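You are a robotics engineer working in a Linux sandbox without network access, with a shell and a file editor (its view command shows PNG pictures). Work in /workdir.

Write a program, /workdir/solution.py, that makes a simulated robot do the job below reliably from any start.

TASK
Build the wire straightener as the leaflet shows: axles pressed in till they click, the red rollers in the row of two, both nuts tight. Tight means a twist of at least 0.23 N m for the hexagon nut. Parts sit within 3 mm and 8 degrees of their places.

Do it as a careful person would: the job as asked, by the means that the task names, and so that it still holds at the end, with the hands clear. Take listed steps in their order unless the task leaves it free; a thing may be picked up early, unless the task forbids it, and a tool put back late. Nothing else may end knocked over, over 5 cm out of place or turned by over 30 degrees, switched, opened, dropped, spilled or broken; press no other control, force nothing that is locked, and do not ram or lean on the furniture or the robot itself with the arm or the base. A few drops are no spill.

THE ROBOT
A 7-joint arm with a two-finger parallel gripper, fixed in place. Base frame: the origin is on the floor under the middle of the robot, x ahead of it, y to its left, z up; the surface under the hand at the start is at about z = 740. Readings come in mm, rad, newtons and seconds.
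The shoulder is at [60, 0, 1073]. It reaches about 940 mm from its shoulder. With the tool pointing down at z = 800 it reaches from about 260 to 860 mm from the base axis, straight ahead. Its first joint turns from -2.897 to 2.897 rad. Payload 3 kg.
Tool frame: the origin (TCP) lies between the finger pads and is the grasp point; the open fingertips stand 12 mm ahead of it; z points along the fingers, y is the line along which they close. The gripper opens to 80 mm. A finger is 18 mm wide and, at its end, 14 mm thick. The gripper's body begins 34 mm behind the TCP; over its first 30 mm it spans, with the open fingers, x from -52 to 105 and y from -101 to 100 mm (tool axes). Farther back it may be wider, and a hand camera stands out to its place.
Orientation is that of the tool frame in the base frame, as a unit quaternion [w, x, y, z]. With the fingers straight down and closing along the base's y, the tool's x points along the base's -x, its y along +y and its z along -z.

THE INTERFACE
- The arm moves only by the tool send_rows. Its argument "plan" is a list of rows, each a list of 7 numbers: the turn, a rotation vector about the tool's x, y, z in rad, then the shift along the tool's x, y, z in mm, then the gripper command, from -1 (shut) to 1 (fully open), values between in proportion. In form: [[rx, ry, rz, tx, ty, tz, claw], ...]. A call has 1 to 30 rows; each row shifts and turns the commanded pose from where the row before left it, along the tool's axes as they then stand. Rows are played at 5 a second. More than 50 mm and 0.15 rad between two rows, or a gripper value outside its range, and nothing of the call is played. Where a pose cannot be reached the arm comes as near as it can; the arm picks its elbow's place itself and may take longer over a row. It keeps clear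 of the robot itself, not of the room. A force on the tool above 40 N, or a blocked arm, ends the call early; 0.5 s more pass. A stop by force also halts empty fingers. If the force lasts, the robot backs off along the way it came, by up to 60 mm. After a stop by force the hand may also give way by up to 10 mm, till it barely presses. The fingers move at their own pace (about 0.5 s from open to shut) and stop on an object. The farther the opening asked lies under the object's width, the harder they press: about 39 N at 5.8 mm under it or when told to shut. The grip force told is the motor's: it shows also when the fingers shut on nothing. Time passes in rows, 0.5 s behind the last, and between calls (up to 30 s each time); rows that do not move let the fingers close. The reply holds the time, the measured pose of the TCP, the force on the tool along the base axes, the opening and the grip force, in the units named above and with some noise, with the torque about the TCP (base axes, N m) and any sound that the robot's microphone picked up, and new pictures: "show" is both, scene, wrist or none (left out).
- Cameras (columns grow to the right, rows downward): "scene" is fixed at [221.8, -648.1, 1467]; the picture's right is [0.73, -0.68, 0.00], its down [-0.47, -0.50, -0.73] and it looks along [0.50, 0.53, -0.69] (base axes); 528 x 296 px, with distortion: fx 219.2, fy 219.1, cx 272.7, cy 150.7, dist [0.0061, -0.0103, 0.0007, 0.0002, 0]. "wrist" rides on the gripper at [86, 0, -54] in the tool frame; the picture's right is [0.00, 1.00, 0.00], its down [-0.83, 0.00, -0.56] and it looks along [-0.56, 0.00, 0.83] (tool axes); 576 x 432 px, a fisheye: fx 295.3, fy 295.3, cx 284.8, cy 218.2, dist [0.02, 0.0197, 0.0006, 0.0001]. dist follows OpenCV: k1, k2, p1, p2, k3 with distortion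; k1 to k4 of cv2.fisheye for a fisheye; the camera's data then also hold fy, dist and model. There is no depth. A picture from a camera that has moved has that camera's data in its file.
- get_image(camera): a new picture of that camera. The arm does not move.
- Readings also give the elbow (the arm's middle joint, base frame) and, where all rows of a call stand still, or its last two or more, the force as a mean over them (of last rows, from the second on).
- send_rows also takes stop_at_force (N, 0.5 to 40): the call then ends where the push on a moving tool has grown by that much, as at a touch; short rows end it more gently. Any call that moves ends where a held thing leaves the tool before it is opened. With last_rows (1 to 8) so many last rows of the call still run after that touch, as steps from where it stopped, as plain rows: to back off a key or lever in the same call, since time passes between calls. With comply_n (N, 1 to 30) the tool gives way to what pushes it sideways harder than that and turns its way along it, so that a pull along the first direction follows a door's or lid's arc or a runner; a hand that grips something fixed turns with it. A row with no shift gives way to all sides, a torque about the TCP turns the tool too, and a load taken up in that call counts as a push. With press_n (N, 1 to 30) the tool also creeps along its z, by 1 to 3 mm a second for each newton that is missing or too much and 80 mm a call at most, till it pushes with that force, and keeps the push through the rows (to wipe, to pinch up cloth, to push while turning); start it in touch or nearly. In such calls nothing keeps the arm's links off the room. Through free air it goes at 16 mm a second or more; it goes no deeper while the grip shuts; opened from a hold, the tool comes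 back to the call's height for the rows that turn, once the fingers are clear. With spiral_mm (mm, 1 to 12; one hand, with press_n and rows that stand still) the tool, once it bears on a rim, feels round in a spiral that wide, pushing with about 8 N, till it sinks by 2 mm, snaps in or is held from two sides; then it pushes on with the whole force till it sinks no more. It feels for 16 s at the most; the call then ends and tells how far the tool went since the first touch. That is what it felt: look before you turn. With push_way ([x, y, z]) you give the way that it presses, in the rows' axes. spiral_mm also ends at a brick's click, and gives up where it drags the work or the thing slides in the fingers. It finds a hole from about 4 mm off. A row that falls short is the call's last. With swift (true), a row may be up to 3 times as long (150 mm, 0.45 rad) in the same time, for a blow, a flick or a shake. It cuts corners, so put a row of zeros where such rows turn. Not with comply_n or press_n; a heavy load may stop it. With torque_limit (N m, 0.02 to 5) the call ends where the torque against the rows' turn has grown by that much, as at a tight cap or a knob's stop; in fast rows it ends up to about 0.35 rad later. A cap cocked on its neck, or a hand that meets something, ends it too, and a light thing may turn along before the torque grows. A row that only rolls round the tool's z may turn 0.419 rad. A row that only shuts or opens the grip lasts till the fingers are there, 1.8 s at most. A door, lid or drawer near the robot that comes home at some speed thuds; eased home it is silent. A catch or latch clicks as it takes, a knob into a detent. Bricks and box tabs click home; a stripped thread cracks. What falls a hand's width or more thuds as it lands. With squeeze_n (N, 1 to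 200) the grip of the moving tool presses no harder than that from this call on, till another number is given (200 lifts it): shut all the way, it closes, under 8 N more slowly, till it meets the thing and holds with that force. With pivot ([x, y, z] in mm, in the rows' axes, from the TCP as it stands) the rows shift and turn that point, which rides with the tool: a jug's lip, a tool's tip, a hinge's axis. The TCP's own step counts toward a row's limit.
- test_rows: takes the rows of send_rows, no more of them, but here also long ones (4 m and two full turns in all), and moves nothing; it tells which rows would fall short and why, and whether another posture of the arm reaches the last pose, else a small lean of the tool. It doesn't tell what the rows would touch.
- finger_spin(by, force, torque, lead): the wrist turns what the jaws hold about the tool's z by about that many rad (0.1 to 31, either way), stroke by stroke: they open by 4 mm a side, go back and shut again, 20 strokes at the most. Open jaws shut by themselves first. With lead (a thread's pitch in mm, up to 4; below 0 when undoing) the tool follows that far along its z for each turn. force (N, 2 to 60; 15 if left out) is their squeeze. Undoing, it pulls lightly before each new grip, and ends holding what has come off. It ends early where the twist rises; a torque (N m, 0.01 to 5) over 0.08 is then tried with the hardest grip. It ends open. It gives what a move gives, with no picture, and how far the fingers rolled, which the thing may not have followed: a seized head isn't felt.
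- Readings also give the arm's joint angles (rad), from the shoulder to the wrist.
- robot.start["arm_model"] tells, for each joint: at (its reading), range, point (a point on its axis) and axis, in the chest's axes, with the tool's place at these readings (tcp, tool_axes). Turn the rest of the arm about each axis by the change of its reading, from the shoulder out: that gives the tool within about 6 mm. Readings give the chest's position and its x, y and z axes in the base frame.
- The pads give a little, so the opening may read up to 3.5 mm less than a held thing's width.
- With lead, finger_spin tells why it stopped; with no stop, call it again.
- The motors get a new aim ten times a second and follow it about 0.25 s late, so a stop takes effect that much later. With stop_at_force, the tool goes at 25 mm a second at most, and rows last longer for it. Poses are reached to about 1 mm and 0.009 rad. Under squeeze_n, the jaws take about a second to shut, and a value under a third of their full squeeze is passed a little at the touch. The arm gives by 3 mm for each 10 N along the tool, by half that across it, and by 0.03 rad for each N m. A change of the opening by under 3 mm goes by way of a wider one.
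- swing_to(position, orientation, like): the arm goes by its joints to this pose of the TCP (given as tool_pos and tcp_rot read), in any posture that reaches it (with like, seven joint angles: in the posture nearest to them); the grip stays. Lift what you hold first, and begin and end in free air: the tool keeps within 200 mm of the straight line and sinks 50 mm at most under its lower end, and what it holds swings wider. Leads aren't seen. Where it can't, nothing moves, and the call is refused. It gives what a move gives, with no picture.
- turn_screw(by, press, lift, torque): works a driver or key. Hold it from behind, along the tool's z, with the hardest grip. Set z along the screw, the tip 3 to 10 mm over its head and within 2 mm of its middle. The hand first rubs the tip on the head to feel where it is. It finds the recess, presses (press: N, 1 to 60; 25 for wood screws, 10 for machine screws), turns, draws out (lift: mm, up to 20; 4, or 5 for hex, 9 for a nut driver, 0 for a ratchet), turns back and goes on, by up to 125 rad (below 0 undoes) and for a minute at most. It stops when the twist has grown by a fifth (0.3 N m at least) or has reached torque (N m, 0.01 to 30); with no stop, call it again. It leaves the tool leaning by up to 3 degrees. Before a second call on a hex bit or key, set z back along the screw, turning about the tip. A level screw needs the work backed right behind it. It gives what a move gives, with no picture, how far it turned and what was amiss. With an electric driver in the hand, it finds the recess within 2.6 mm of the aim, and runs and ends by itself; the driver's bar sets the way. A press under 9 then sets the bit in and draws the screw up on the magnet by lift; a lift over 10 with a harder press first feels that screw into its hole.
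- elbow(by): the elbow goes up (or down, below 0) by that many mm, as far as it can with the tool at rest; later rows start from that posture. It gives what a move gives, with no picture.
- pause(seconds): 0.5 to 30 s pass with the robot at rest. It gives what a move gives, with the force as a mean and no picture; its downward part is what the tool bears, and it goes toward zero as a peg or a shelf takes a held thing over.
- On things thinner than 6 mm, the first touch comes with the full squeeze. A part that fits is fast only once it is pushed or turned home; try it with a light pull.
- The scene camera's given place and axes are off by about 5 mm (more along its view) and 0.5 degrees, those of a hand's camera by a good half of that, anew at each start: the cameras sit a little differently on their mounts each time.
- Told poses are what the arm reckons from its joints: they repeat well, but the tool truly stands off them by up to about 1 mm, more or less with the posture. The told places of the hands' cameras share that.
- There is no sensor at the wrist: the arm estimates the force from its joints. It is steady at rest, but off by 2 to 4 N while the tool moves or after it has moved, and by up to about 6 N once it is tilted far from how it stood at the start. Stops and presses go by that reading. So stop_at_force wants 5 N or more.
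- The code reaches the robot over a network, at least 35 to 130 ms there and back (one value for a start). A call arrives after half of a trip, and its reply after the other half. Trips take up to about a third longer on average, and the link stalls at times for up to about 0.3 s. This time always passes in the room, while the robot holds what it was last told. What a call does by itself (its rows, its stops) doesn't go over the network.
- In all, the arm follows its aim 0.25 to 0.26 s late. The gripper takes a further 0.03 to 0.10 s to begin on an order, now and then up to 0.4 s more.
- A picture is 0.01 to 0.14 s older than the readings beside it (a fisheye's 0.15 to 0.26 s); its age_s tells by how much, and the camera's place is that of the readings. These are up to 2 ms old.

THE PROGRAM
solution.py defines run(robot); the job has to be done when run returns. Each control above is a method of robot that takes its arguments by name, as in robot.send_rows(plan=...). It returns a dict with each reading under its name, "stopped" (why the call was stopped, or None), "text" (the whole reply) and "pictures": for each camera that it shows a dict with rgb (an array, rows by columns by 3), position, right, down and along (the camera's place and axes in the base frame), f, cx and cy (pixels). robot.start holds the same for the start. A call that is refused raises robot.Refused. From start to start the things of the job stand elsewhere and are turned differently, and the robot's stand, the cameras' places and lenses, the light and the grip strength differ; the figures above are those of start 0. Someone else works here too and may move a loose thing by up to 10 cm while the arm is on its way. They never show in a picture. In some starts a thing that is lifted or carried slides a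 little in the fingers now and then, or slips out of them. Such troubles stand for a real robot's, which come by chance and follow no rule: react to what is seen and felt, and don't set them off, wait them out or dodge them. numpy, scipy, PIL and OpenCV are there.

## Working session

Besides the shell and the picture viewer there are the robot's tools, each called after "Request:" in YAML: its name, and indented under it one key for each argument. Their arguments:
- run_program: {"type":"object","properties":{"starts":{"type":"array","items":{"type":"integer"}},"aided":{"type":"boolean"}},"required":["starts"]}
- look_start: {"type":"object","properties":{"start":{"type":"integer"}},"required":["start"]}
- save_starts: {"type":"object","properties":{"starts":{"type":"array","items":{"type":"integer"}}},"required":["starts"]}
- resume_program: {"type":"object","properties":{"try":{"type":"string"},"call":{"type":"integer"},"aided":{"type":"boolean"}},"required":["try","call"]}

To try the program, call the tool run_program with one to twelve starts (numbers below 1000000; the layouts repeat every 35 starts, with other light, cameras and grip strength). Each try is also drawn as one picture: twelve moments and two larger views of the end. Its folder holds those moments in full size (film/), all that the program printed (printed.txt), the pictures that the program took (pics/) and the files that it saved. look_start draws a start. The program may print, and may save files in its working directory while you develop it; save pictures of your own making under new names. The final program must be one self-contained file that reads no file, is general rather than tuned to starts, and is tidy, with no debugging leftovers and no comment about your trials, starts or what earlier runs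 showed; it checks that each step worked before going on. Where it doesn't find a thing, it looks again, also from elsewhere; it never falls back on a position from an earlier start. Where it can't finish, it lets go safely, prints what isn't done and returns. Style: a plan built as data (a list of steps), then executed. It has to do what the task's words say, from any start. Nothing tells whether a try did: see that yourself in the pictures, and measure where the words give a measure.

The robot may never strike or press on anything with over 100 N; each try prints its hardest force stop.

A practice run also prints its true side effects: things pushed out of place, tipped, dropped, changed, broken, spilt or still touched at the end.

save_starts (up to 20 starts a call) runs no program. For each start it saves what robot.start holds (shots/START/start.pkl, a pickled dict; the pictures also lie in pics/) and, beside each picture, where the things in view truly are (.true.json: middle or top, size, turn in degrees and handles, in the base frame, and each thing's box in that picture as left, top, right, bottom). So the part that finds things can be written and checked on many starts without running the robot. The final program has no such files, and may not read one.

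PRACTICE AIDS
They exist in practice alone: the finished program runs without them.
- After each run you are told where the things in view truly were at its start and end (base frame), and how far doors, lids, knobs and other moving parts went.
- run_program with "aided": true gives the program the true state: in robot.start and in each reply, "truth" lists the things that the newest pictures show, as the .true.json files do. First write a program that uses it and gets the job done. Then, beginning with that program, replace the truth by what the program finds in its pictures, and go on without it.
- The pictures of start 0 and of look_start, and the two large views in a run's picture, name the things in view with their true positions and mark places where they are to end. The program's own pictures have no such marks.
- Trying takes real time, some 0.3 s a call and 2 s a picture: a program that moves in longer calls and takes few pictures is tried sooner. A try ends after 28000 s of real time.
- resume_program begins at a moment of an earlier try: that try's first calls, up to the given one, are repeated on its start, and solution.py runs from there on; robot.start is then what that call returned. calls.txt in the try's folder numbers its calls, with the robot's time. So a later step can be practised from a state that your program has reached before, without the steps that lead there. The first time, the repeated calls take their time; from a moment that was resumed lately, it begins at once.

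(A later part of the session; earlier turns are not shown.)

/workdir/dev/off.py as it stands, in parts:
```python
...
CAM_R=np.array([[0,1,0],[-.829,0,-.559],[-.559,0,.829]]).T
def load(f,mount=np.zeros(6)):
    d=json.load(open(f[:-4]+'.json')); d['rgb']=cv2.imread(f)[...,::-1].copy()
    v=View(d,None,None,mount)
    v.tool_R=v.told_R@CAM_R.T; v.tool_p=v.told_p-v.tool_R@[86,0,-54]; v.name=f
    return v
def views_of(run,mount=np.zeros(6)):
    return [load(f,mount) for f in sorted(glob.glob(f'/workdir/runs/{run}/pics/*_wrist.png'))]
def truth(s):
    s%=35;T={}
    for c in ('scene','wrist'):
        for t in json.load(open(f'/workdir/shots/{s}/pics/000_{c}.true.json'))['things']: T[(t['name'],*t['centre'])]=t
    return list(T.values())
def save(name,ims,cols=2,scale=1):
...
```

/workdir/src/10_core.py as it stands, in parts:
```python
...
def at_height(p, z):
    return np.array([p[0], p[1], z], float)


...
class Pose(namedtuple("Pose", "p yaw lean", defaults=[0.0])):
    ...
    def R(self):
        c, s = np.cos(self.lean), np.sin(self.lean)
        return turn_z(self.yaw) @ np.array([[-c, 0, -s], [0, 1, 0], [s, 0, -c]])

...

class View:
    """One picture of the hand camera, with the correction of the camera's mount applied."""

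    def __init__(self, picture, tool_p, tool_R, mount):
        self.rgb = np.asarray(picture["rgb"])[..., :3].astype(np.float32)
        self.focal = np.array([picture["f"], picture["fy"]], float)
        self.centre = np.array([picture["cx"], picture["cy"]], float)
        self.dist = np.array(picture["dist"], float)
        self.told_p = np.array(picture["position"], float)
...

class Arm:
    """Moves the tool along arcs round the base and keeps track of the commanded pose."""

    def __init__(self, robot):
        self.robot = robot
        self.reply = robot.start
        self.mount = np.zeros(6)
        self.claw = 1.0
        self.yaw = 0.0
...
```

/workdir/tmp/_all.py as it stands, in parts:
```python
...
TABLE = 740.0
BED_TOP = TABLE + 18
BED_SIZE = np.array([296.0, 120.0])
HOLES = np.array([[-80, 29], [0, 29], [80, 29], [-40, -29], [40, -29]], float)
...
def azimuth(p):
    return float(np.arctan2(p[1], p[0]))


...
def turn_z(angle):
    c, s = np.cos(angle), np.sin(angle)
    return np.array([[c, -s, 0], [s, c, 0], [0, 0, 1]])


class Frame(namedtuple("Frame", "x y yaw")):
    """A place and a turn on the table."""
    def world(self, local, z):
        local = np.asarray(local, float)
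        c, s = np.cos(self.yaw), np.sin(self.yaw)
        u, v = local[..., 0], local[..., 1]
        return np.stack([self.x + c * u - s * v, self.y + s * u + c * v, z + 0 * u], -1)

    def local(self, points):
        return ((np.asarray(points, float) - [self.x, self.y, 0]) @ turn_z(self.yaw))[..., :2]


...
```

View /workdir/tmp/a.png

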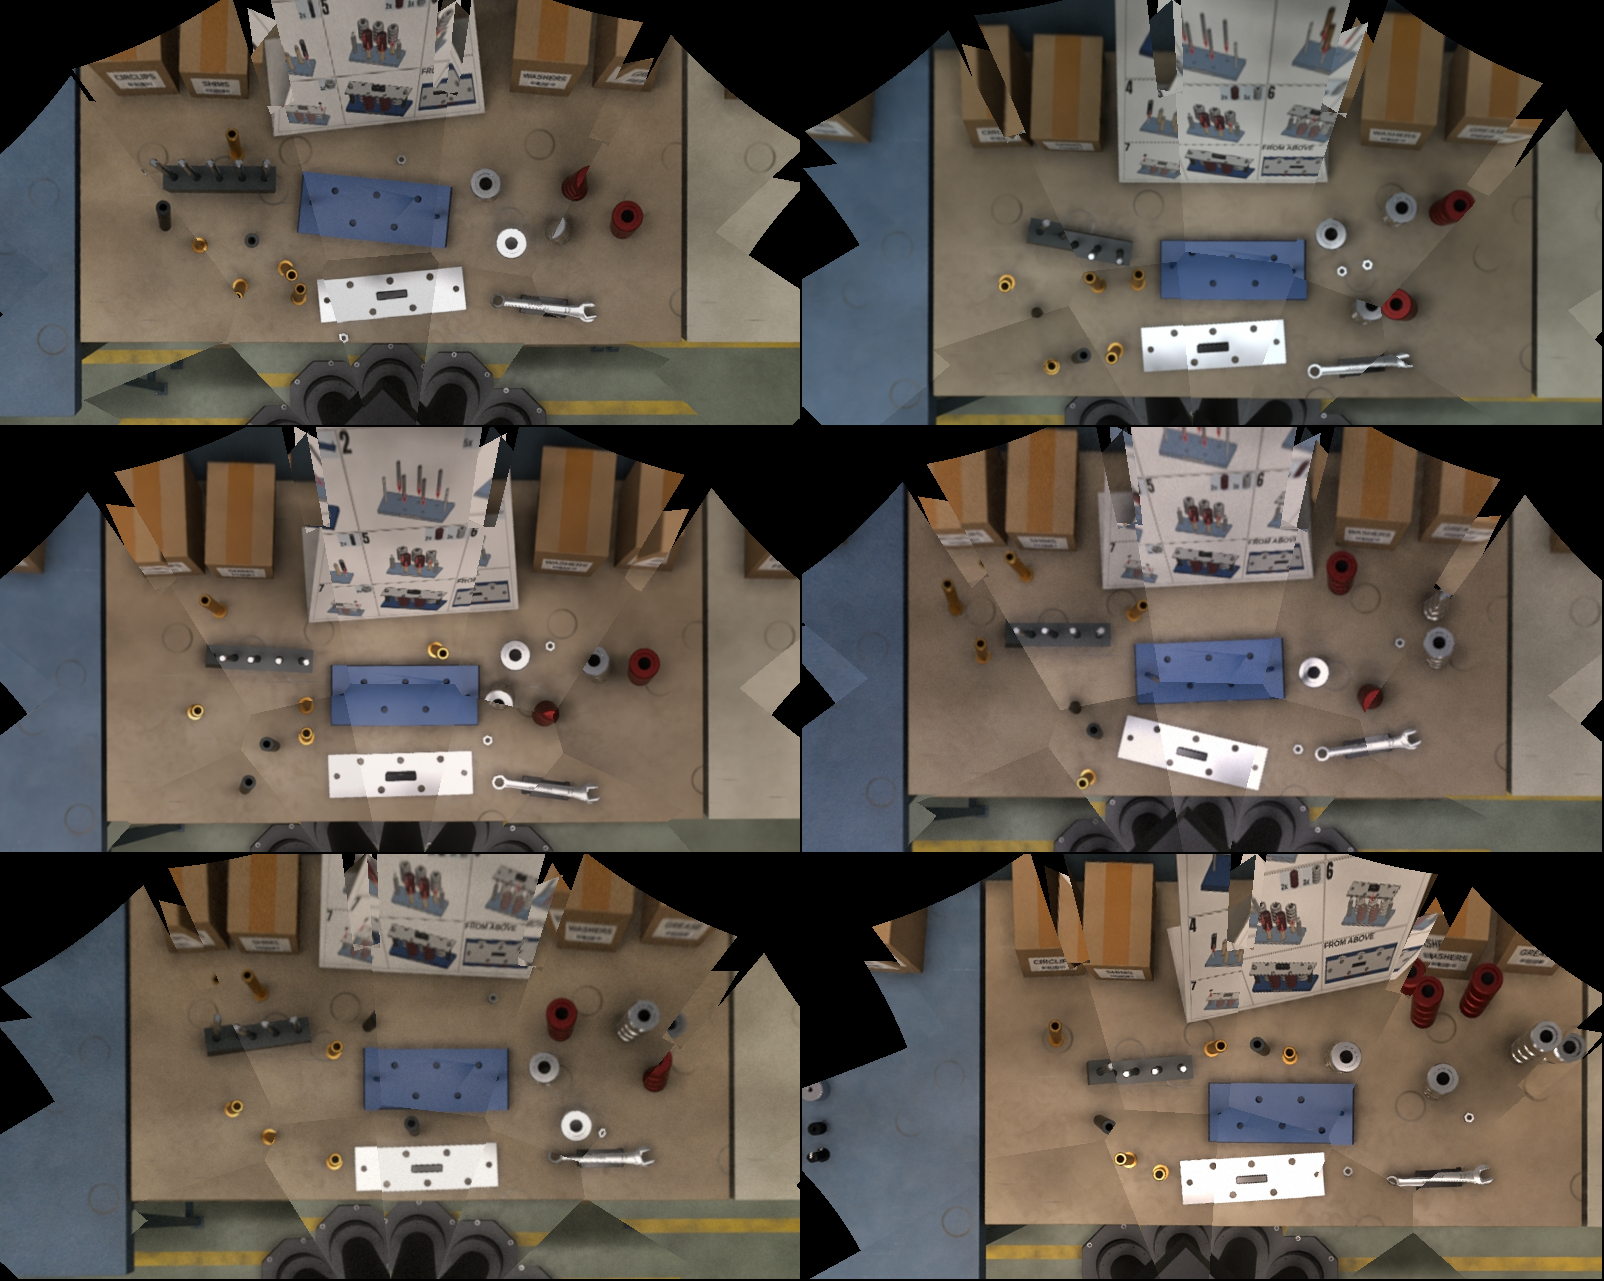

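```bash
cd /workdir && cat > tmp/t2.py <<'E'
exec(open('/workdir/dev/off.py').read())
ims=[]
for s,k in ((1,-5),(2,-6),(4,-4),(6,-6)):
    w=views_of(f'012_start{s}')[k]
    L=np.log(cv2.GaussianBlur(w.rgb,(0,0),1.0)+4)
    a=L[...,0]-L[...,1]; b=L[...,1]-L[...,2]; l=L.mean(2)
    m=(a+b>0.2)&(a+b<0.7)&(a>0.08)
    a0,b0,l0=np.median(a[m]),np.median(b[m]),np.median(l[m]); print(s,a0,b0,np.exp(l0), 'grey',[np.median(x[415:428,200:380]).round(3) for x in (a,b,np.exp(l))])
    ims+= [w.rgb[::-1,::-1],np.dstack([128+600*(a-a0),128+600*(b-b0),128+0*a])[::-1,::-1],(128+120*(l-l0))[::-1,::-1]]
save('tmp/a.png',ims,3)
E
python3 tmp/t2.py
```

```text
1 0.14179993 0.20303488 94.33853 grey [np.float32(0.043), np.float32(0.042), np.float32(124.202)]
2 0.09625435 0.18162394 97.72497 grey [np.float32(-0.107), np.float32(0.018), np.float32(41.763)]
4 0.15250278 0.15252686 114.15367 grey [np.float32(0.047), np.float32(-0.017), np.float32(97.305)]
6 0.19183254 0.22964334 111.39302 grey [np.float32(0.286), np.float32(0.363), np.float32(92.61)]
```

View /workdir/tmp/a.png

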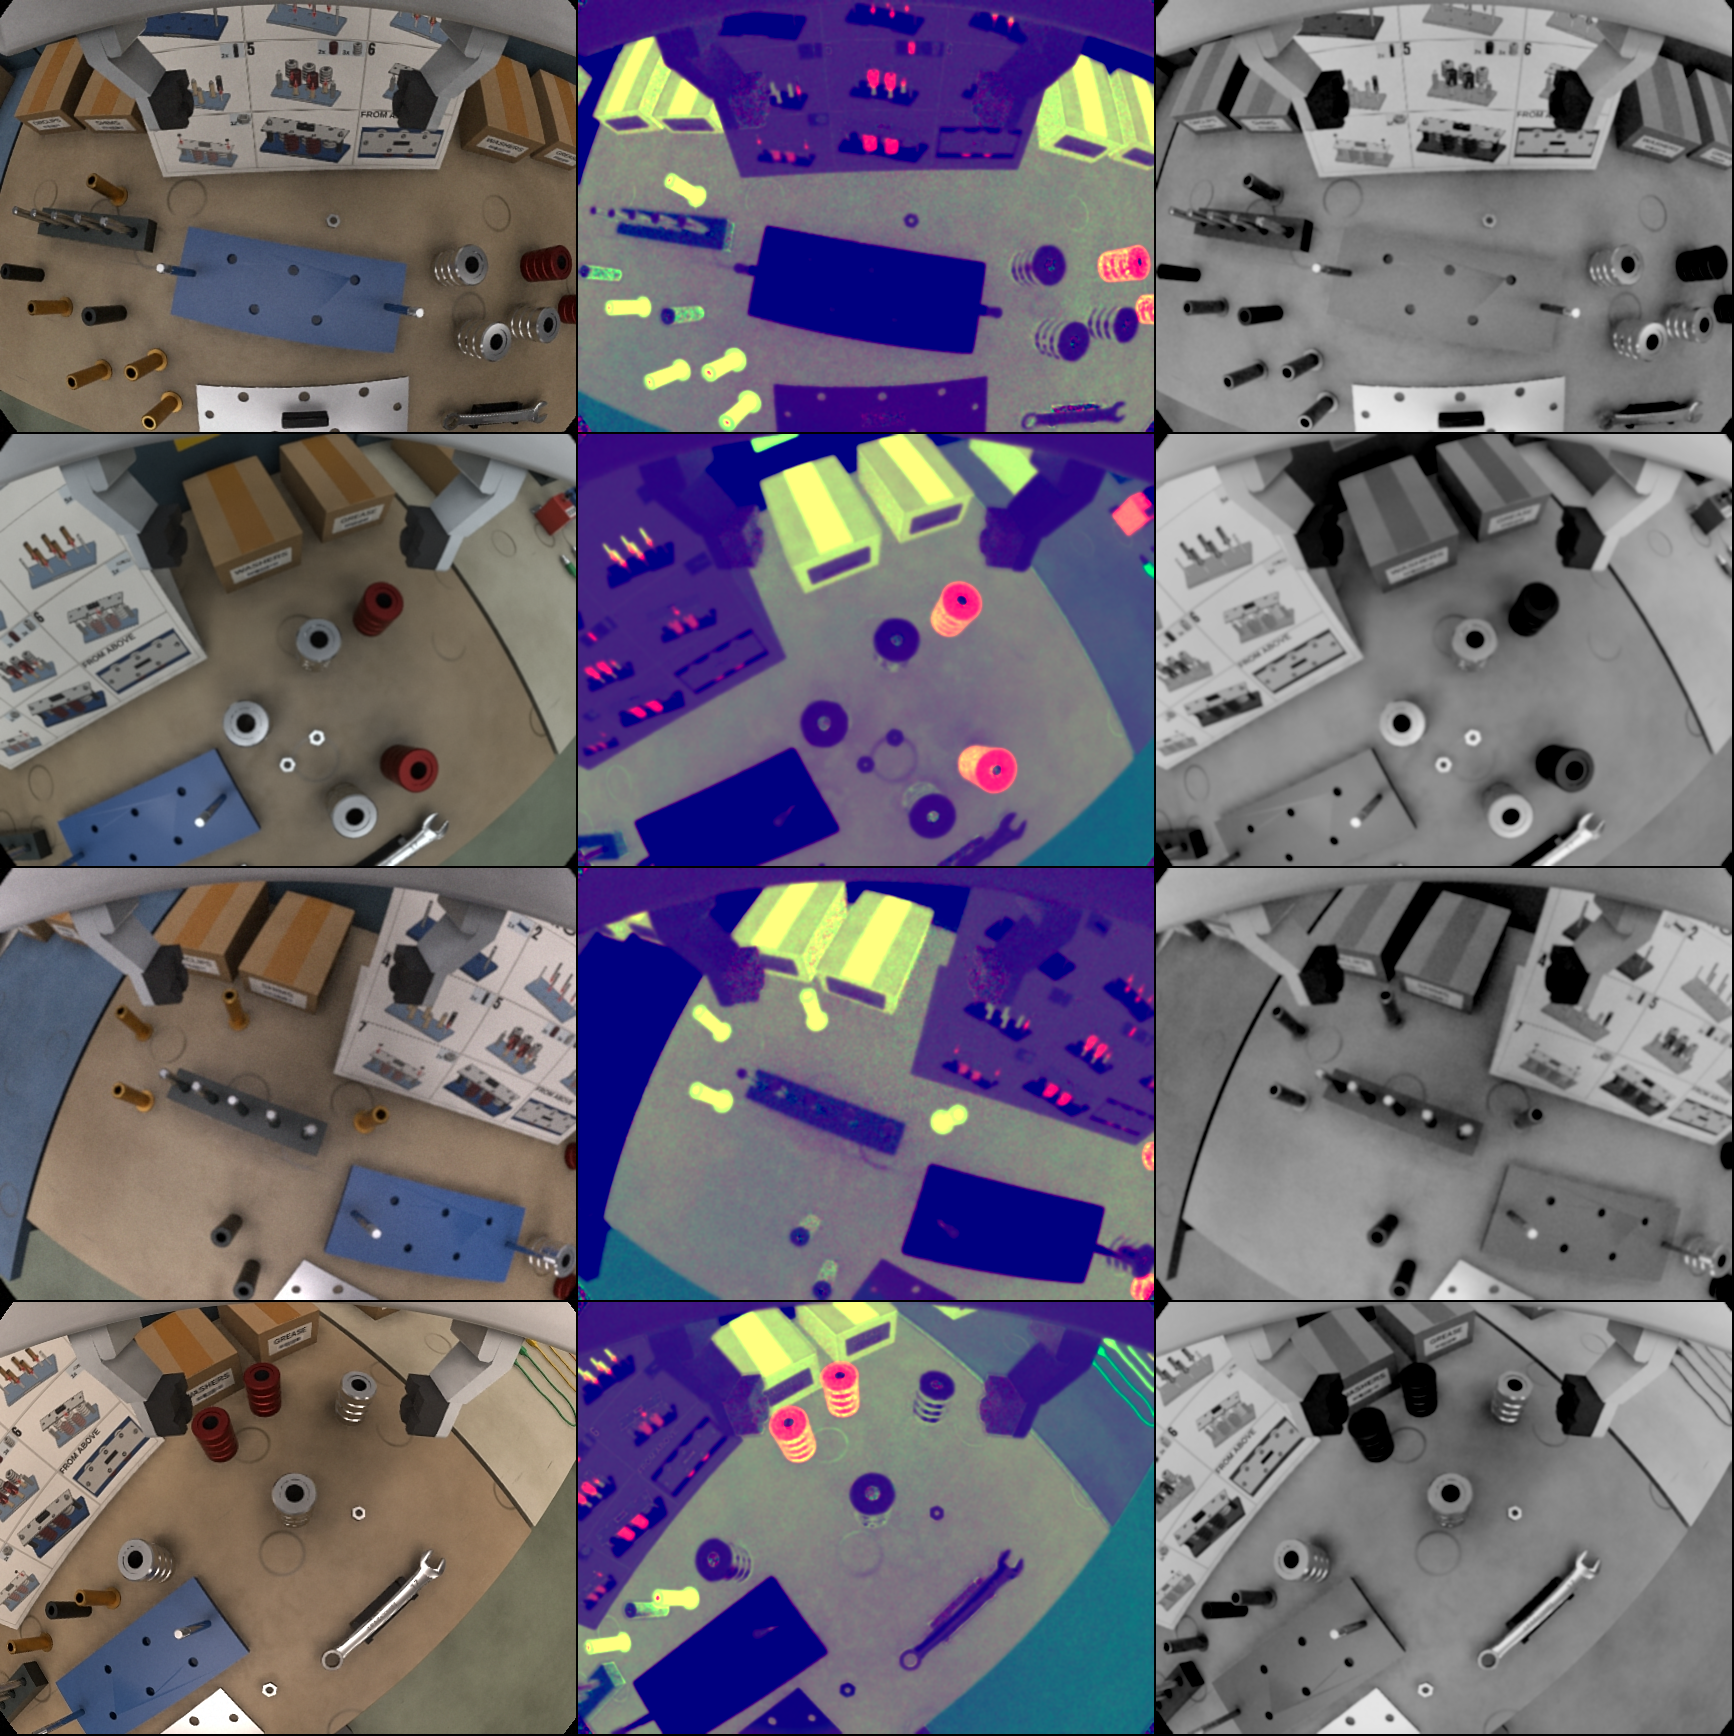

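```bash
cd /workdir && cat > tmp/t3.py <<'E'
exec(open('/workdir/dev/off.py').read())
def stats(w):
    L=np.log(cv2.GaussianBlur(w.rgb,(0,0),1.0)+4)
    a=L[...,0]-L[...,1]; b=L[...,1]-L[...,2]; l=L.mean(2)
    sl=np.s_[422:430,np.r_[70:130,450:510]]
    g=np.array([np.median(x[sl]) for x in (a,b,l)])
    a=a-g[0];b=b-g[1]
    m=(a>0.07)&(a<.2)&(b>.1)&(b<.28)
    return np.r_[g[:2],np.exp(g[2]),np.median(a[m]),np.median(b[m]),np.exp(np.median(l[m])),m.mean()]
for s in (2,6):
  for w in views_of(f'012_start{s}')[::2]: print(s,stats(w))
S=np.array([stats(load(f'shots/{s}/pics/000_wrist.png')) for s in range(35)])
np.set_printoptions(precision=3);print(S.min(0),S.max(0),S.std(0),sep='\n')
m=np.median([cv2.imread(f'shots/{s}/pics/000_wrist.png') for s in range(35)],0)[...,::-1]
sd=np.std([load(f'shots/{s}/pics/000_wrist.png').rgb[...,0]-load(f'shots/{s}/pics/000_wrist.png').rgb[...,2] for s in range(35)],0)
save('tmp/a.png',[m,sd*8],2)
E
python3 tmp/t3.py
```

```text
2 [ -0.02   0.04  85.34   0.11   0.13 106.18   0.31]
2 [  0.01   0.04  98.52   0.08   0.14 109.99   0.25]
2 [-0.01  0.01 98.13  0.1   0.17 93.06  0.3 ]
2 [-0.02  0.04 93.61  0.11  0.15 97.45  0.34]
2 [ -0.02  -0.01 148.28   0.11   0.19  97.28   0.38]
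2 [ -0.02  -0.01 139.38   0.11   0.18  91.88   0.37]
2 [ -0.02  -0.01 143.21   0.11   0.18 106.88   0.34]
2 [ -0.02  -0.   112.93   0.1    0.16 108.9    0.38]
2 [ -0.02  -0.01 134.31   0.11   0.18 106.28   0.41]
6 [  0.08   0.07 109.74   0.13   0.18 105.74   0.32]
6 [  0.08   0.08 113.7    0.12   0.18 105.13   0.4 ]
6 [  0.08   0.05 194.07   0.12   0.2  113.78   0.48]
6 [  0.07   0.05 185.38   0.12   0.2  128.48   0.4 ]
6 [  0.08   0.05 181.29   0.13   0.2  113.83   0.21]
6 [  0.08   0.06 153.2    0.12   0.18 109.48   0.42]
6 [  0.08   0.06 132.46   0.11   0.17 119.04   0.41]
6 [  0.08   0.06 149.79   0.11   0.19 119.51   0.33]
[-0.035 -0.025 74.773  0.109  0.133 76.583  0.236]
[  0.105   0.108 150.663   0.142   0.204 132.737   0.421]
[ 0.033  0.031 15.129  0.007  0.014 12.881  0.044]
```

View /workdir/tmp/a.png

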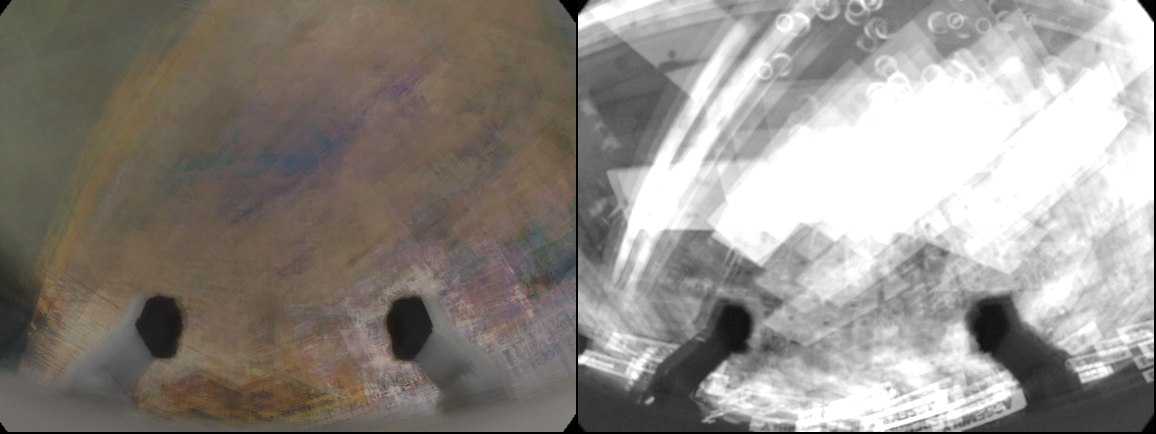

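```bash
cd /workdir && python3 - <<'E'
import re
s=open('src/10_core.py').read()
a=s.index('class View:'); b=s.index('class Arm:')
open('src/10_core.py','w').write(s[:a].rstrip()+'\n')
open('src/50_arm.py','w').write(s[b:])
open('src/20_view.py','w').write('''def ramp(x, zero, one):
    return np.clip((x - zero) / (one - zero), 0, 1)


class View:
    """One picture of the hand camera; its tones are logarithms relative to the bench's top."""

    def __init__(self, picture, tool_p, tool_R, opening, mount):
        self.rgb = np.asarray(picture["rgb"])[..., :3].astype(np.float32)
        self.focal = np.array([picture["f"], picture["fy"]], float)
        self.centre = np.array([picture["cx"], picture["cy"]], float)
        self.dist = np.array(picture["dist"], float)
        self.told_p = np.array(picture["position"], float)
        axes = np.array([picture["right"], picture["down"], picture["along"]], float).T
        self.told_R = Rotation.from_matrix(axes).as_matrix()
        self.tool_p, self.tool_R, self.opening = tool_p, tool_R, opening
        self.remount(mount)
        self.tones = self._tones()
        self.open = self._past_the_hand()

    def remount(self, mount):
        self.p = self.told_p + self.told_R @ mount[:3]
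        self.R = self.told_R @ Rotation.from_rotvec(mount[3:]).as_matrix()

    def _tones(self):
        r, g, b = np.log(cv2.GaussianBlur(self.rgb, (0, 0), 0.7) + 4).transpose(2, 0, 1)
        tones = np.dstack([r - g, g - b, (r + g + b) / 3])
        smooth = cv2.blur(tones, (5, 5))[::3, ::3]
        grey_body = np.median(smooth[-3:, 20:45].reshape(-1, 3), 0)
        bench = grey_body + [0.12, 0.18, 0.0]
        for _ in range(4):
            alike = np.abs(smooth[..., :2] - bench[:2]).max(-1) < 0.06
            if alike.mean() > 0.02:
                bench = np.median(smooth[alike], 0)
        return tones - bench.astype(np.float32)

    def _past_the_hand(self):
        """1 where the camera sees past the gripper's body and fingers."""
        height, width = self.rgb.shape[:2]
        pixels = np.stack(np.meshgrid(np.arange(0, width, 2) + 0.5, np.arange(0, height, 2) + 0.5), -1)
        rays = self.rays(pixels) @ self.tool_R
        eye = (self.p - self.tool_p) @ self.tool_R
        free = np.linalg.norm(pixels - self.centre, axis=-1) < 1.1 * self.focal[0]
        for x in (22, 10, 0, -10):
            _, y, z = (eye + rays * ((x - eye[0]) / np.minimum(rays[..., :1], -1e-3))).transpose(2, 0, 1)
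            out = np.abs(y) - self.opening / 2
            free &= z > -33 if x > 10 else (z > 15) | (out < -3) | (out > 22 - 0.4 * z)
        free[[0, -1]] = free[:, [0, -1]] = False
        return cv2.resize(free.astype(np.float32), (width, height))

    def _stretch(self, theta):
        return np.polyval([*self.dist[::-1], 1.0], theta * theta)

    def project(self, points):
        c = (np.asarray(points, float) - self.p) @ self.R
        r = np.hypot(c[..., 0], c[..., 1]) + 1e-9
        theta = np.arctan2(r, c[..., 2])
        return c[..., :2] * (theta * self._stretch(theta) / r)[..., None] * self.focal + self.centre

    def rays(self, pixels):
        xy = (np.asarray(pixels, float) - self.centre) / self.focal
        r = np.hypot(xy[..., 0], xy[..., 1]) + 1e-9
        theta = r
        for _ in range(6):
            theta = r / self._stretch(theta)
        side = xy * (np.sin(theta) / r)[..., None]
        return np.concatenate([side, np.cos(theta)[..., None]], -1) @ self.R.T

    def on_plane(self, pixels, z):
        rays = self.rays(pixels)
        return self.p + rays * ((z - self.p[2]) / np.minimum(rays[..., 2], -1e-3))[..., None]

    def sample(self, image, points):
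        return read(image, self.project(points))


def read(image, pixels):
    """The image at pixels of shape (rows, columns, 2); 0 outside it."""
    return cv2.remap(image, pixels.astype(np.float32), None, cv2.INTER_LINEAR)
''')
s=open('dev/off.py').read()
s=s.replace("""    v=View(d,None,None,mount)
    v.tool_R=v.told_R@CAM_R.T; v.tool_p=v.told_p-v.tool_R@[86,0,-54]; v.name=f
""","""    R=np.array([d['right'],d['down'],d['along']]).T@CAM_R.T
    v=View(d,np.array(d['position'])-R@[86,0,-54],R,opening,mount); v.name=f
""").replace("def load(f,mount=np.zeros(6)):","def load(f,mount=np.zeros(6),opening=80):")
open('dev/off.py','w').write(s)
E
cat > tmp/t4.py <<'E'
exec(open('/workdir/dev/off.py').read())
from collections import defaultdict
D=defaultdict(list)
a=np.linspace(0,6.28,16,endpoint=False);ring=np.stack([np.cos(a),np.sin(a),0*a],1)[None]
for s in range(1,7):
    V=views_of(f'012_start{s}')[1:]
    for t in truth(s):
        c=np.array(t['centre']);top=t['foot_top_z'][1];n=t['name']
        r={'bronze liner':8,'black spacer tube':9,'roller axle':2,'top plate':0,'straightener bed':15}.get(n,20)
        if 'bed' in n: top=758
        for w in V:
            if np.linalg.norm(w.p-c)>450: continue
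            P=at_height(c,top)+ring*r
            if w.sample(w.open,P).min()<1: continue
            D[n+' top'].append(np.median(w.sample(w.tones,P)[0],0))
            if r in(8,9,20): D[n+' bore'].append(np.median(w.sample(w.tones,at_height(c,top)+ring*2)[0],0))
            if r in(8,9,20,2) and np.linalg.norm((w.p-c)[:2])>200: D[n+' side'].append(np.median(w.sample(w.tones,at_height(c,775)+ring*2)[0],0))
for k,v in sorted(D.items()): print(f'{k:28}',len(v),*np.percentile(v,[3,50,97],axis=0).T)
w=V[3];save('tmp/a.png',[w.rgb*(.4+.6*w.open[...,None]) for w in (V[3],V[8])])
E
python3 tmp/t4.py
```

```text
black spacer tube bore       57 [-0.21 -0.15 -0.03] [-0.27 -0.17 -0.09] [-2.9  -2.06 -0.8 ]
black spacer tube side       21 [-0.1  -0.03  0.02] [-0.14  0.04  0.14] [-1.94 -1.6  -1.43]
black spacer tube top        57 [-0.16 -0.12 -0.03] [-0.2  -0.13 -0.02] [-1.14 -0.69 -0.19]
bronze liner bore            138 [0.06 0.31 0.57] [0.07 0.51 0.8 ] [-2.68 -1.6   0.07]
bronze liner side            64 [0.18 0.29 0.32] [0.49 0.8  0.99] [-1.14 -0.88 -0.71]
bronze liner top             138 [-0.01  0.11  0.19] [-0.    0.3   0.52] [-0.72 -0.26  0.15]
red grooved roller bore      26 [-0.16 -0.04  0.38] [-0.25 -0.18 -0.04] [-2.57 -2.23 -1.61]
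red grooved roller side      10 [0.91 1.   1.25] [-0.15 -0.13  0.03] [-1.64 -1.15 -0.81]
red grooved roller top       26 [0.63 0.95 1.01] [-0.15 -0.12 -0.06] [-1.18 -0.94 -0.48]
roller axle side             7 [-0.25 -0.2  -0.18] [-0.18 -0.17 -0.11] [-1.38 -1.18 -1.11]
roller axle top              28 [-0.14 -0.12  0.01] [-0.2  -0.17  0.  ] [-0.18  0.01  0.54]
silver grooved roller bore   87 [-0.18 -0.11 -0.01] [-0.28 -0.22 -0.07] [-2.41 -1.93 -0.29]
silver grooved roller side   59 [-0.22 -0.12 -0.01] [-0.43 -0.2  -0.03] [-0.4  -0.03  0.63]
silver grooved roller top    87 [-0.15 -0.13 -0.1 ] [-0.22 -0.21 -0.16] [-0.14  0.08  0.84]
straightener bed top         66 [-0.5  -0.38 -0.29] [-0.63 -0.55 -0.47] [-0.42 -0.2   0.04]
top plate top                40 [-0.13 -0.11 -0.08] [-0.24 -0.2  -0.18] [-1.24 -0.43  0.02]
```

View /workdir/tmp/a.png

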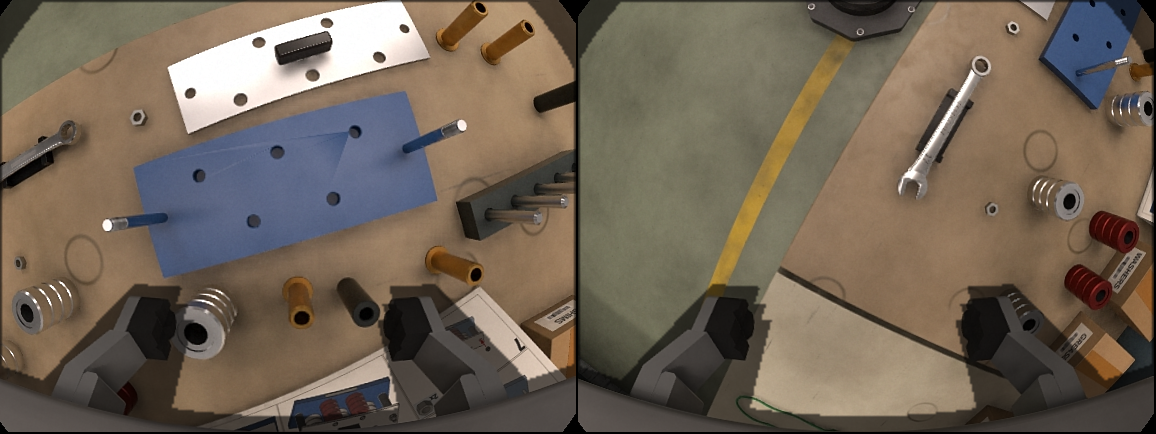

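```bash
cd /workdir && cat > src/30_fit.py <<'E'
BRIGHTER, BLUER, ANY = (0.58, 0.58, 0.58), (-0.7, 0.0, 0.7), (0.0, 0.0, 0.0)
DARKER = (-0.58, -0.58, -0.58)
Fit = namedtuple("Fit", "values support")


def circle(centre, radius, axes=np.eye(3), count=36):
    angle = np.linspace(0, 2 * np.pi, count, endpoint=False)[:, None]
    return centre + radius * (np.cos(angle) * axes[:, 0] + np.sin(angle) * axes[:, 1])


def slab_outline(frame, size, top, foot, view, contrast):
    """The silhouette of a flat block: its foot on the sides that face the camera, else its top."""
    corners = np.array([[1, 1], [-1, 1], [-1, -1], [1, -1], [1, 1]]) * size / 2
    eye = frame.local(view.p)
    lines = []
    for a, b in zip(corners, corners[1:]):
        middle = (a + b) / 2
        line = np.linspace(a, b, int(np.linalg.norm(b - a) / 6))[1:-1]
        lines.append((frame.world(line, foot if (eye - middle) @ middle > 0 else top), contrast))
    return lines


def trace(view, outline, span):
    """The strongest edge within span pixels across each point of an outline.

    An outline lists lines that run anticlockwise round a thing, each with the colour by which
    the inside stands out. Returns edge pixels, normals, and which points are in sight and clear.
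    """
    lines = [view.project(points) for points, _ in outline]
    at = np.vstack(lines)
    along = np.vstack([np.gradient(line, axis=0) for line in lines])
    out = along[:, ::-1] * [-1, 1] / (np.linalg.norm(along, axis=1, keepdims=True) + 1e-9)
    contrast = np.vstack([np.tile(colour, (len(points), 1)) for points, colour in outline])
    offsets = np.arange(-span - 2, span + 2.01, 0.25)
    probes = at[:, None] + out[:, None] * offsets[:, None]
    fall = -4 * ndimage.gaussian_filter1d(read(view.rgb, probes), 3, axis=1, order=1, mode="nearest")
    strength = np.where(contrast.any(1)[:, None], np.einsum("nkc,nc->nk", fall, contrast),
                        np.linalg.norm(fall, axis=2))
    peak = (strength >= np.roll(strength, 1, 1)) & (strength >= np.roll(strength, -1, 1))
    strength = strength * peak * (np.abs(offsets) <= span)
    best = (strength * (1 - 0.5 * (offsets / span) ** 2)).argmax(1)
    each = np.arange(len(at))
    in_sight = read(view.open, at[None])[0] > 0.9
    return probes[each, best], out, in_sight, in_sight & (strength[each, best] > 3.5)


def fit(views, outline, guess, spread, spans=(6, 3, 2)):
    """Shifts the values, each by about its spread at most, till outline(values, view) lies on edges."""
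    values = guess = np.array(guess, float)
    for span in spans:
        traces = [trace(view, outline(values, view), span) for view in views]

        def misses(trial):
            parts = []
            for view, (edge, out, _, clear) in zip(views, traces):
                points = np.vstack([line for line, _ in outline(trial, view)])
                parts.append(((view.project(points) - edge) * out).sum(1)[clear])
            return np.concatenate(parts + [0.5 * (trial - guess) / spread])

        values = least_squares(misses, values, loss="cauchy", f_scale=span / 4, x_scale=spread,
                               max_nfev=12).x
    hits = np.abs(misses(values)[:-len(values)]) < 0.8
    return Fit(values, hits.sum() / max(sum(t[2].sum() for t in traces), 20))


def bed_outline(frame, view, holes=HOLES):
    rims = [(circle(frame.world(hole, BED_TOP), 6.2, count=24), DARKER) for hole in holes]
    return rims + slab_outline(frame, BED_SIZE, BED_TOP, TABLE, view, BLUER)


def calibrate(views, bed):
    """Fits the camera's mount and the bed's place to several views of the bare bed."""
    def outline(values, view):
        view.remount(values[3:])
        return bed_outline(Frame(*values[:3]), view)

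    return fit(views, outline, [*bed, *np.zeros(6)], [10, 10, 0.1, 3, 3, 4, 0.006, 0.006, 0.006],
               spans=(12, 8, 4, 2, 2))
E
cat > tmp/t5.py <<'E'
exec(open('/workdir/dev/off.py').read())
def draw(view,outline,im=None,sc=2):
    im=cv2.resize(view.rgb,None,fx=sc,fy=sc,interpolation=cv2.INTER_CUBIC) if im is None else im
    for l,_ in outline:
        for p in view.project(l): cv2.circle(im,tuple(int(round(x)) for x in (p+.5)*sc-.5),0,(0,255,0),1)
    return im
M={}
for s in range(1,7):
    V=views_of(f'012_start{s}')[-15:]
    t=[t for t in truth(s) if 'bed' in t['name']][0]
    best=None
    for flip in (0,np.pi):
        t0=time.time()
        F=calibrate(V[:5],Frame(t['centre'][0]+3,t['centre'][1]-3,np.radians(t['yaw']+1)+flip))
        if best is None or F.support>best.support: best=F
    print(s,best.values[:2]-t['centre'][:2],np.degrees(best.values[2]).round(2),t['yaw'],best.values[3:6],np.degrees(best.values[6:]),round(best.support,2),round(time.time()-t0,1))
    M[s]=best.values
    for v in V: v.remount(best.values[3:])
    print('   ',*[(fit([v],lambda x,v:bed_outline(Frame(*x),v),best.values[:3],[5,5,.05]).values-best.values[:3])*[1,1,128] for v in V[:5]])
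    print('   ',*[(fit([v],lambda x,v:bed_outline(Frame(*x),v,[]),best.values[:3],[5,5,.05]).values-best.values[:3])*[1,1,128] for v in V[:5]])
pickle.dump(M,open('tmp/mounts.pkl','wb'))
save('tmp/a.png',[draw(v,bed_outline(Frame(*best.values[:3]),v)) for v in (V[1],V[4])],1)
E
python3 tmp/t5.py
```

```text
1 [ 0.78 -0.14] -50.87 -51.0 [ 1.3  -2.29 -4.04] [0.23 0.03 0.22] 0.74 0.6
    [-0.17  0.25 -0.47] [ 0.18 -0.06  0.29] [0.05 0.11 0.33] [-1.63 -0.42 -0.03] [ 0.6  -0.09 -0.23]
    [-0.39  0.58 -0.46] [1.22 0.82 0.35] [0.02 0.23 0.32] [-1.64 -0.43 -0.04] [1.11 0.58 0.1 ]
2 [-1.18  0.69] -135.02 -135.0 [0.93 1.76 2.51] [-0.07  0.08 -0.15] 0.89 0.5
    [-0.09  0.05 -0.21] [-0.37  0.23  0.57] [0.13 0.17 0.52] [ 0.02 -0.37 -0.34] [ 0.3   0.11 -0.12]
    [-0.06  0.01 -0.16] [ 0.38 -0.6   0.6 ] [-0.04 -0.06  0.55] [ 0.02 -0.38 -0.37] [ 0.76 -0.31 -0.56]
3 [-0.76  0.53] -90.23 -90.0 [ 0.31  1.25 -6.3 ] [-0.   -0.23  0.49] 0.89 0.5
    [ 0.03 -0.18 -0.49] [0.03 0.17 0.09] [-0.06 -0.08  0.04] [0.21 0.35 0.44] [-0.39 -0.33 -0.28]
    [ 0.07  0.36 -0.48] [1.42 0.21 0.14] [-0.02 -0.48  0.09] [0.23 0.33 0.43] [ 0.51 -0.11  0.1 ]
4 [0.46 0.12] -42.12 -43.0 [-2.44 -0.06 -4.47] [ 0.01  0.45 -0.53] 0.87 0.6
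    [-0.07  0.12 -0.24] [0.13 0.04 0.37] [0.1  0.05 0.36] [ 0.2  -0.25 -0.17] [-0.77  0.27  0.38]
    [-0.42  0.46 -0.19] [0.95 0.86 0.32] [ 0.74 -0.47  0.33] [ 0.14 -0.14 -0.16] [-0.34  0.61  0.04]
5 [ 0.57 -0.42] -89.9 -90.0 [2.04 2.13 0.98] [-0.11 -0.2   0.13] 0.79 0.7
    [-0.02 -0.04  0.06] [-0.64  0.11 -0.6 ] [-0.06 -0.    0.09] [ 0.84 -0.01 -0.39] [-0.73 -0.02 -0.14]
    [0.02 0.36 0.04] [ 0.49  0.12 -0.62] [-0.05 -0.52  0.06] [ 0.85 -0.07 -0.4 ] [ 0.13 -0.05  1.14]
6 [-0.49 -0.51] 134.35 135.0 [ 3.05 -0.09  1.06] [-0.35 -0.08  0.22] 0.87 0.5
    [ 0.02 -0.16  0.27] [0.16 0.07 0.  ] [-0.43  0.33  0.08] [ 0.05  0.21 -0.28] [-0.02 -0.34 -0.21]
    [-0.07  0.05  0.2 ] [ 0.94  0.85 -0.01] [-0.12  0.06  0.09] [ 0.04  0.21 -0.29] [ 1.05  0.68 -0.15]
```

View /workdir/tmp/a.png

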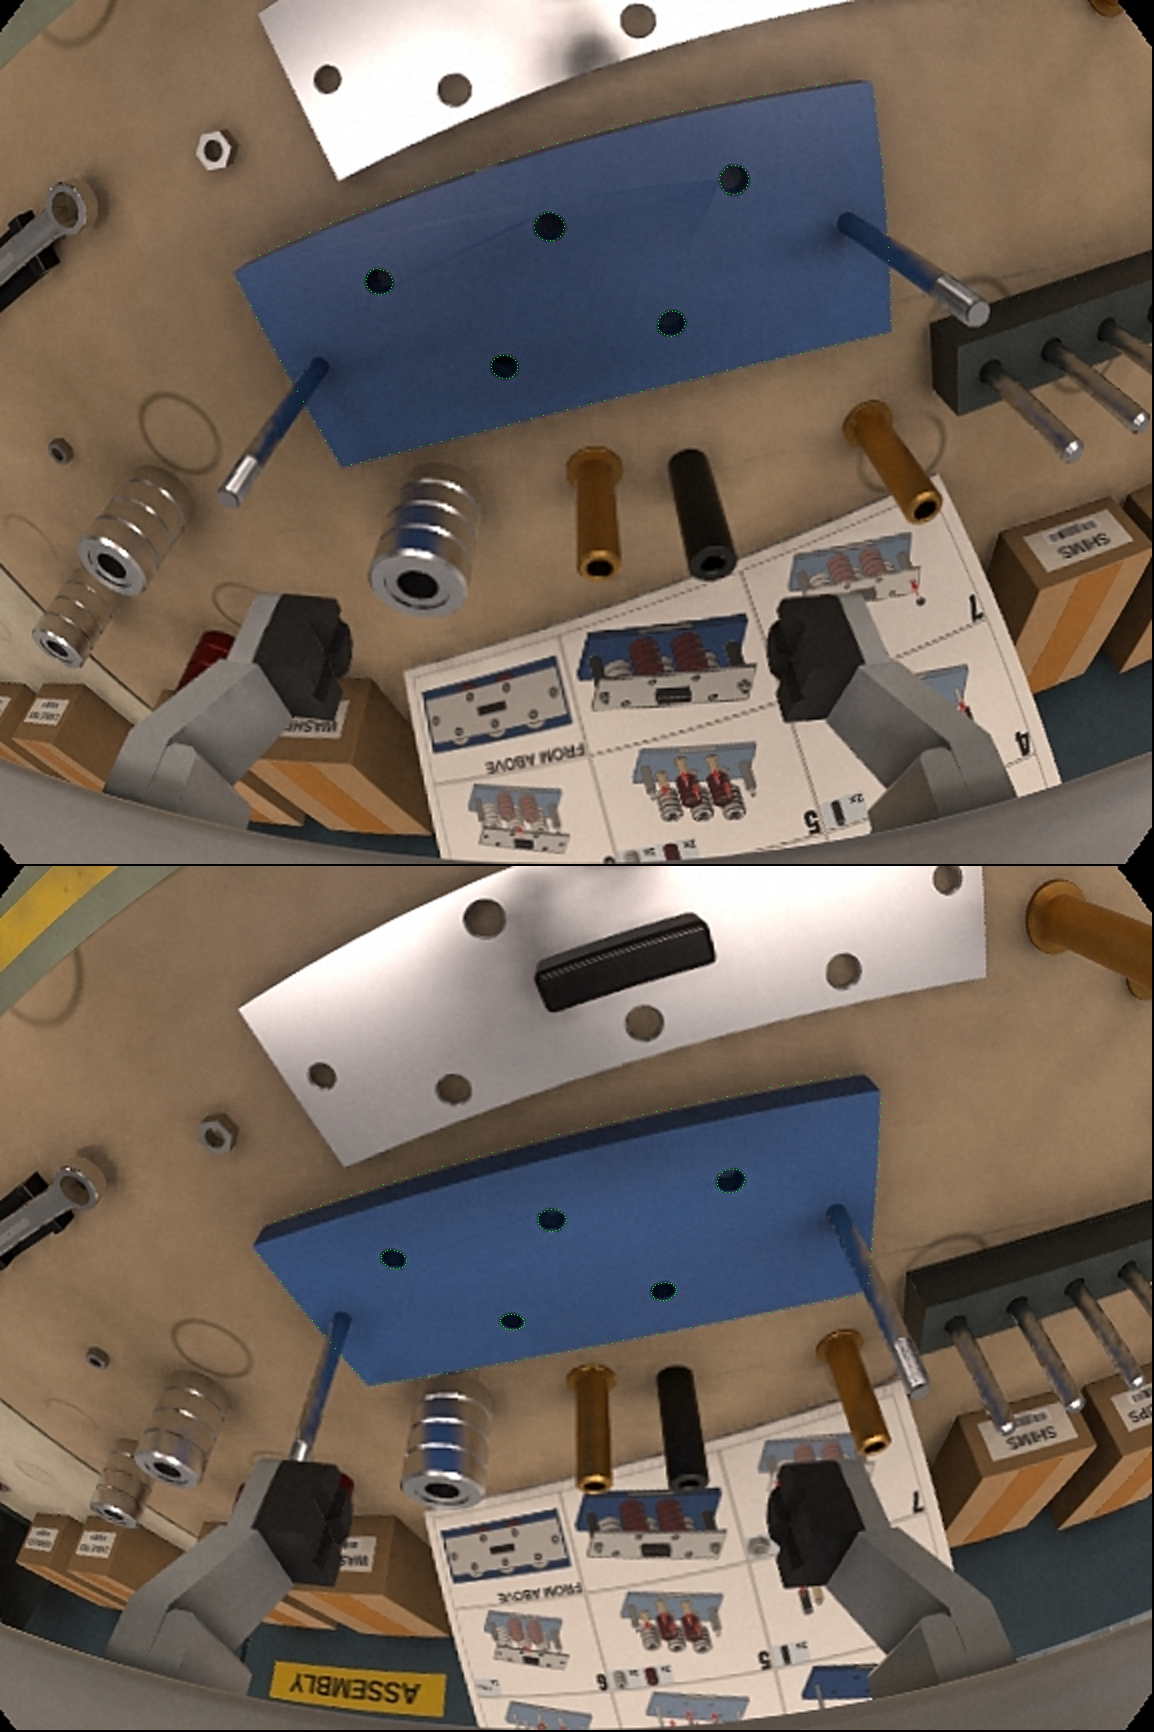

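```bash
cd /workdir && python3 - <<'E'
s=open('src/30_fit.py').read()
a=s.index('def slab_outline'); b=s.index('def trace')
s=s[:a]+'''def rectangle(frame, size, z):
    corners = np.array([[1, 1], [-1, 1], [-1, -1], [1, -1], [1, 1]]) * size / 2
    return [frame.world(np.linspace(a, b, int(np.linalg.norm(b - a) / 6))[1:-1], z)
            for a, b in zip(corners, corners[1:])]


'''+s[b:]
s=s.replace("return rims + slab_outline(frame, BED_SIZE, BED_TOP, TABLE, view, BLUER)","return rims + [(side, BLUER) for side in rectangle(frame, BED_SIZE, BED_TOP)]")
open('src/30_fit.py','w').write(s)
E
cat > tmp/t6.py <<'E'
exec(open('/workdir/dev/off.py').read())
M=pickle.load(open('tmp/mounts.pkl','rb'))
VV={s:views_of(f'012_start{s}',M[s][3:])[-15:] for s in M}
for BLUER in ((-.7,0,.7),(-.45,0,.9),(-.3,0,.95),(0,0,1)):
  for grow in (0,):
    E=[]
    for s in M:
      for v in VV[s][:5]+VV[s][10:11]:
        a=fit([v],lambda x,v:bed_outline(Frame(*x),v)[:5],M[s][:3],[5,5,.05]).values
        F=fit([v],lambda x,v:bed_outline(Frame(*x),v,[]),M[s][:3],[5,5,.05])
        d=F.values-a; d[:2]=np.r_[d[:2],0]@turn_z(azimuth(v.tool_R[:,1])-np.pi/2)[:,:2]
        E.append([*d*[1,1,128],F.support])
    E=np.array(E).reshape(6,6,4);print(BLUER,'\n',E.mean(0).T,'\n',np.sqrt((E**2).mean((0,1))))
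E
python3 tmp/t6.py
```

```text
(-0.7, 0, 0.7) 
 [[ 0.41 -0.08  0.45  0.03  0.18  0.25]
 [-0.1  -0.    0.15  0.01  0.09  0.05]
 [ 0.09 -0.01  0.01 -0.01  0.08  0.  ]
 [ 0.99  0.97  0.98  0.98  0.96  0.97]] 
 [0.34 0.12 0.1  0.98]
(-0.45, 0, 0.9) 
 [[ 0.59  0.18  0.6   0.    0.37  0.02]
 [-0.08  0.02  0.14 -0.05  0.08  0.01]
 [ 0.1  -0.02  0.   -0.    0.09  0.05]
 [ 0.98  0.96  0.98  0.97  0.96  0.97]] 
 [0.42 0.12 0.1  0.97]
(-0.3, 0, 0.95) 
 [[ 1.06  0.24  0.78  0.    0.43 -0.03]
 [-0.01  0.01  0.15 -0.01  0.04  0.01]
 [ 0.08 -0.02  0.01  0.01  0.07  0.05]
 [ 0.95  0.92  0.97  0.95  0.89  0.97]] 
 [0.62 0.17 0.1  0.94]
(0, 0, 1) 
 [[ 2.45  0.4   1.41 -0.04  0.49 -0.07]
 [ 0.18 -0.54  0.17  0.03  0.03 -0.21]
 [ 0.07 -0.03 -0.01  0.05  0.09  0.04]
 [ 0.84  0.67  0.85  0.88  0.63  0.92]] 
 [1.23 0.52 0.17 0.81]
```

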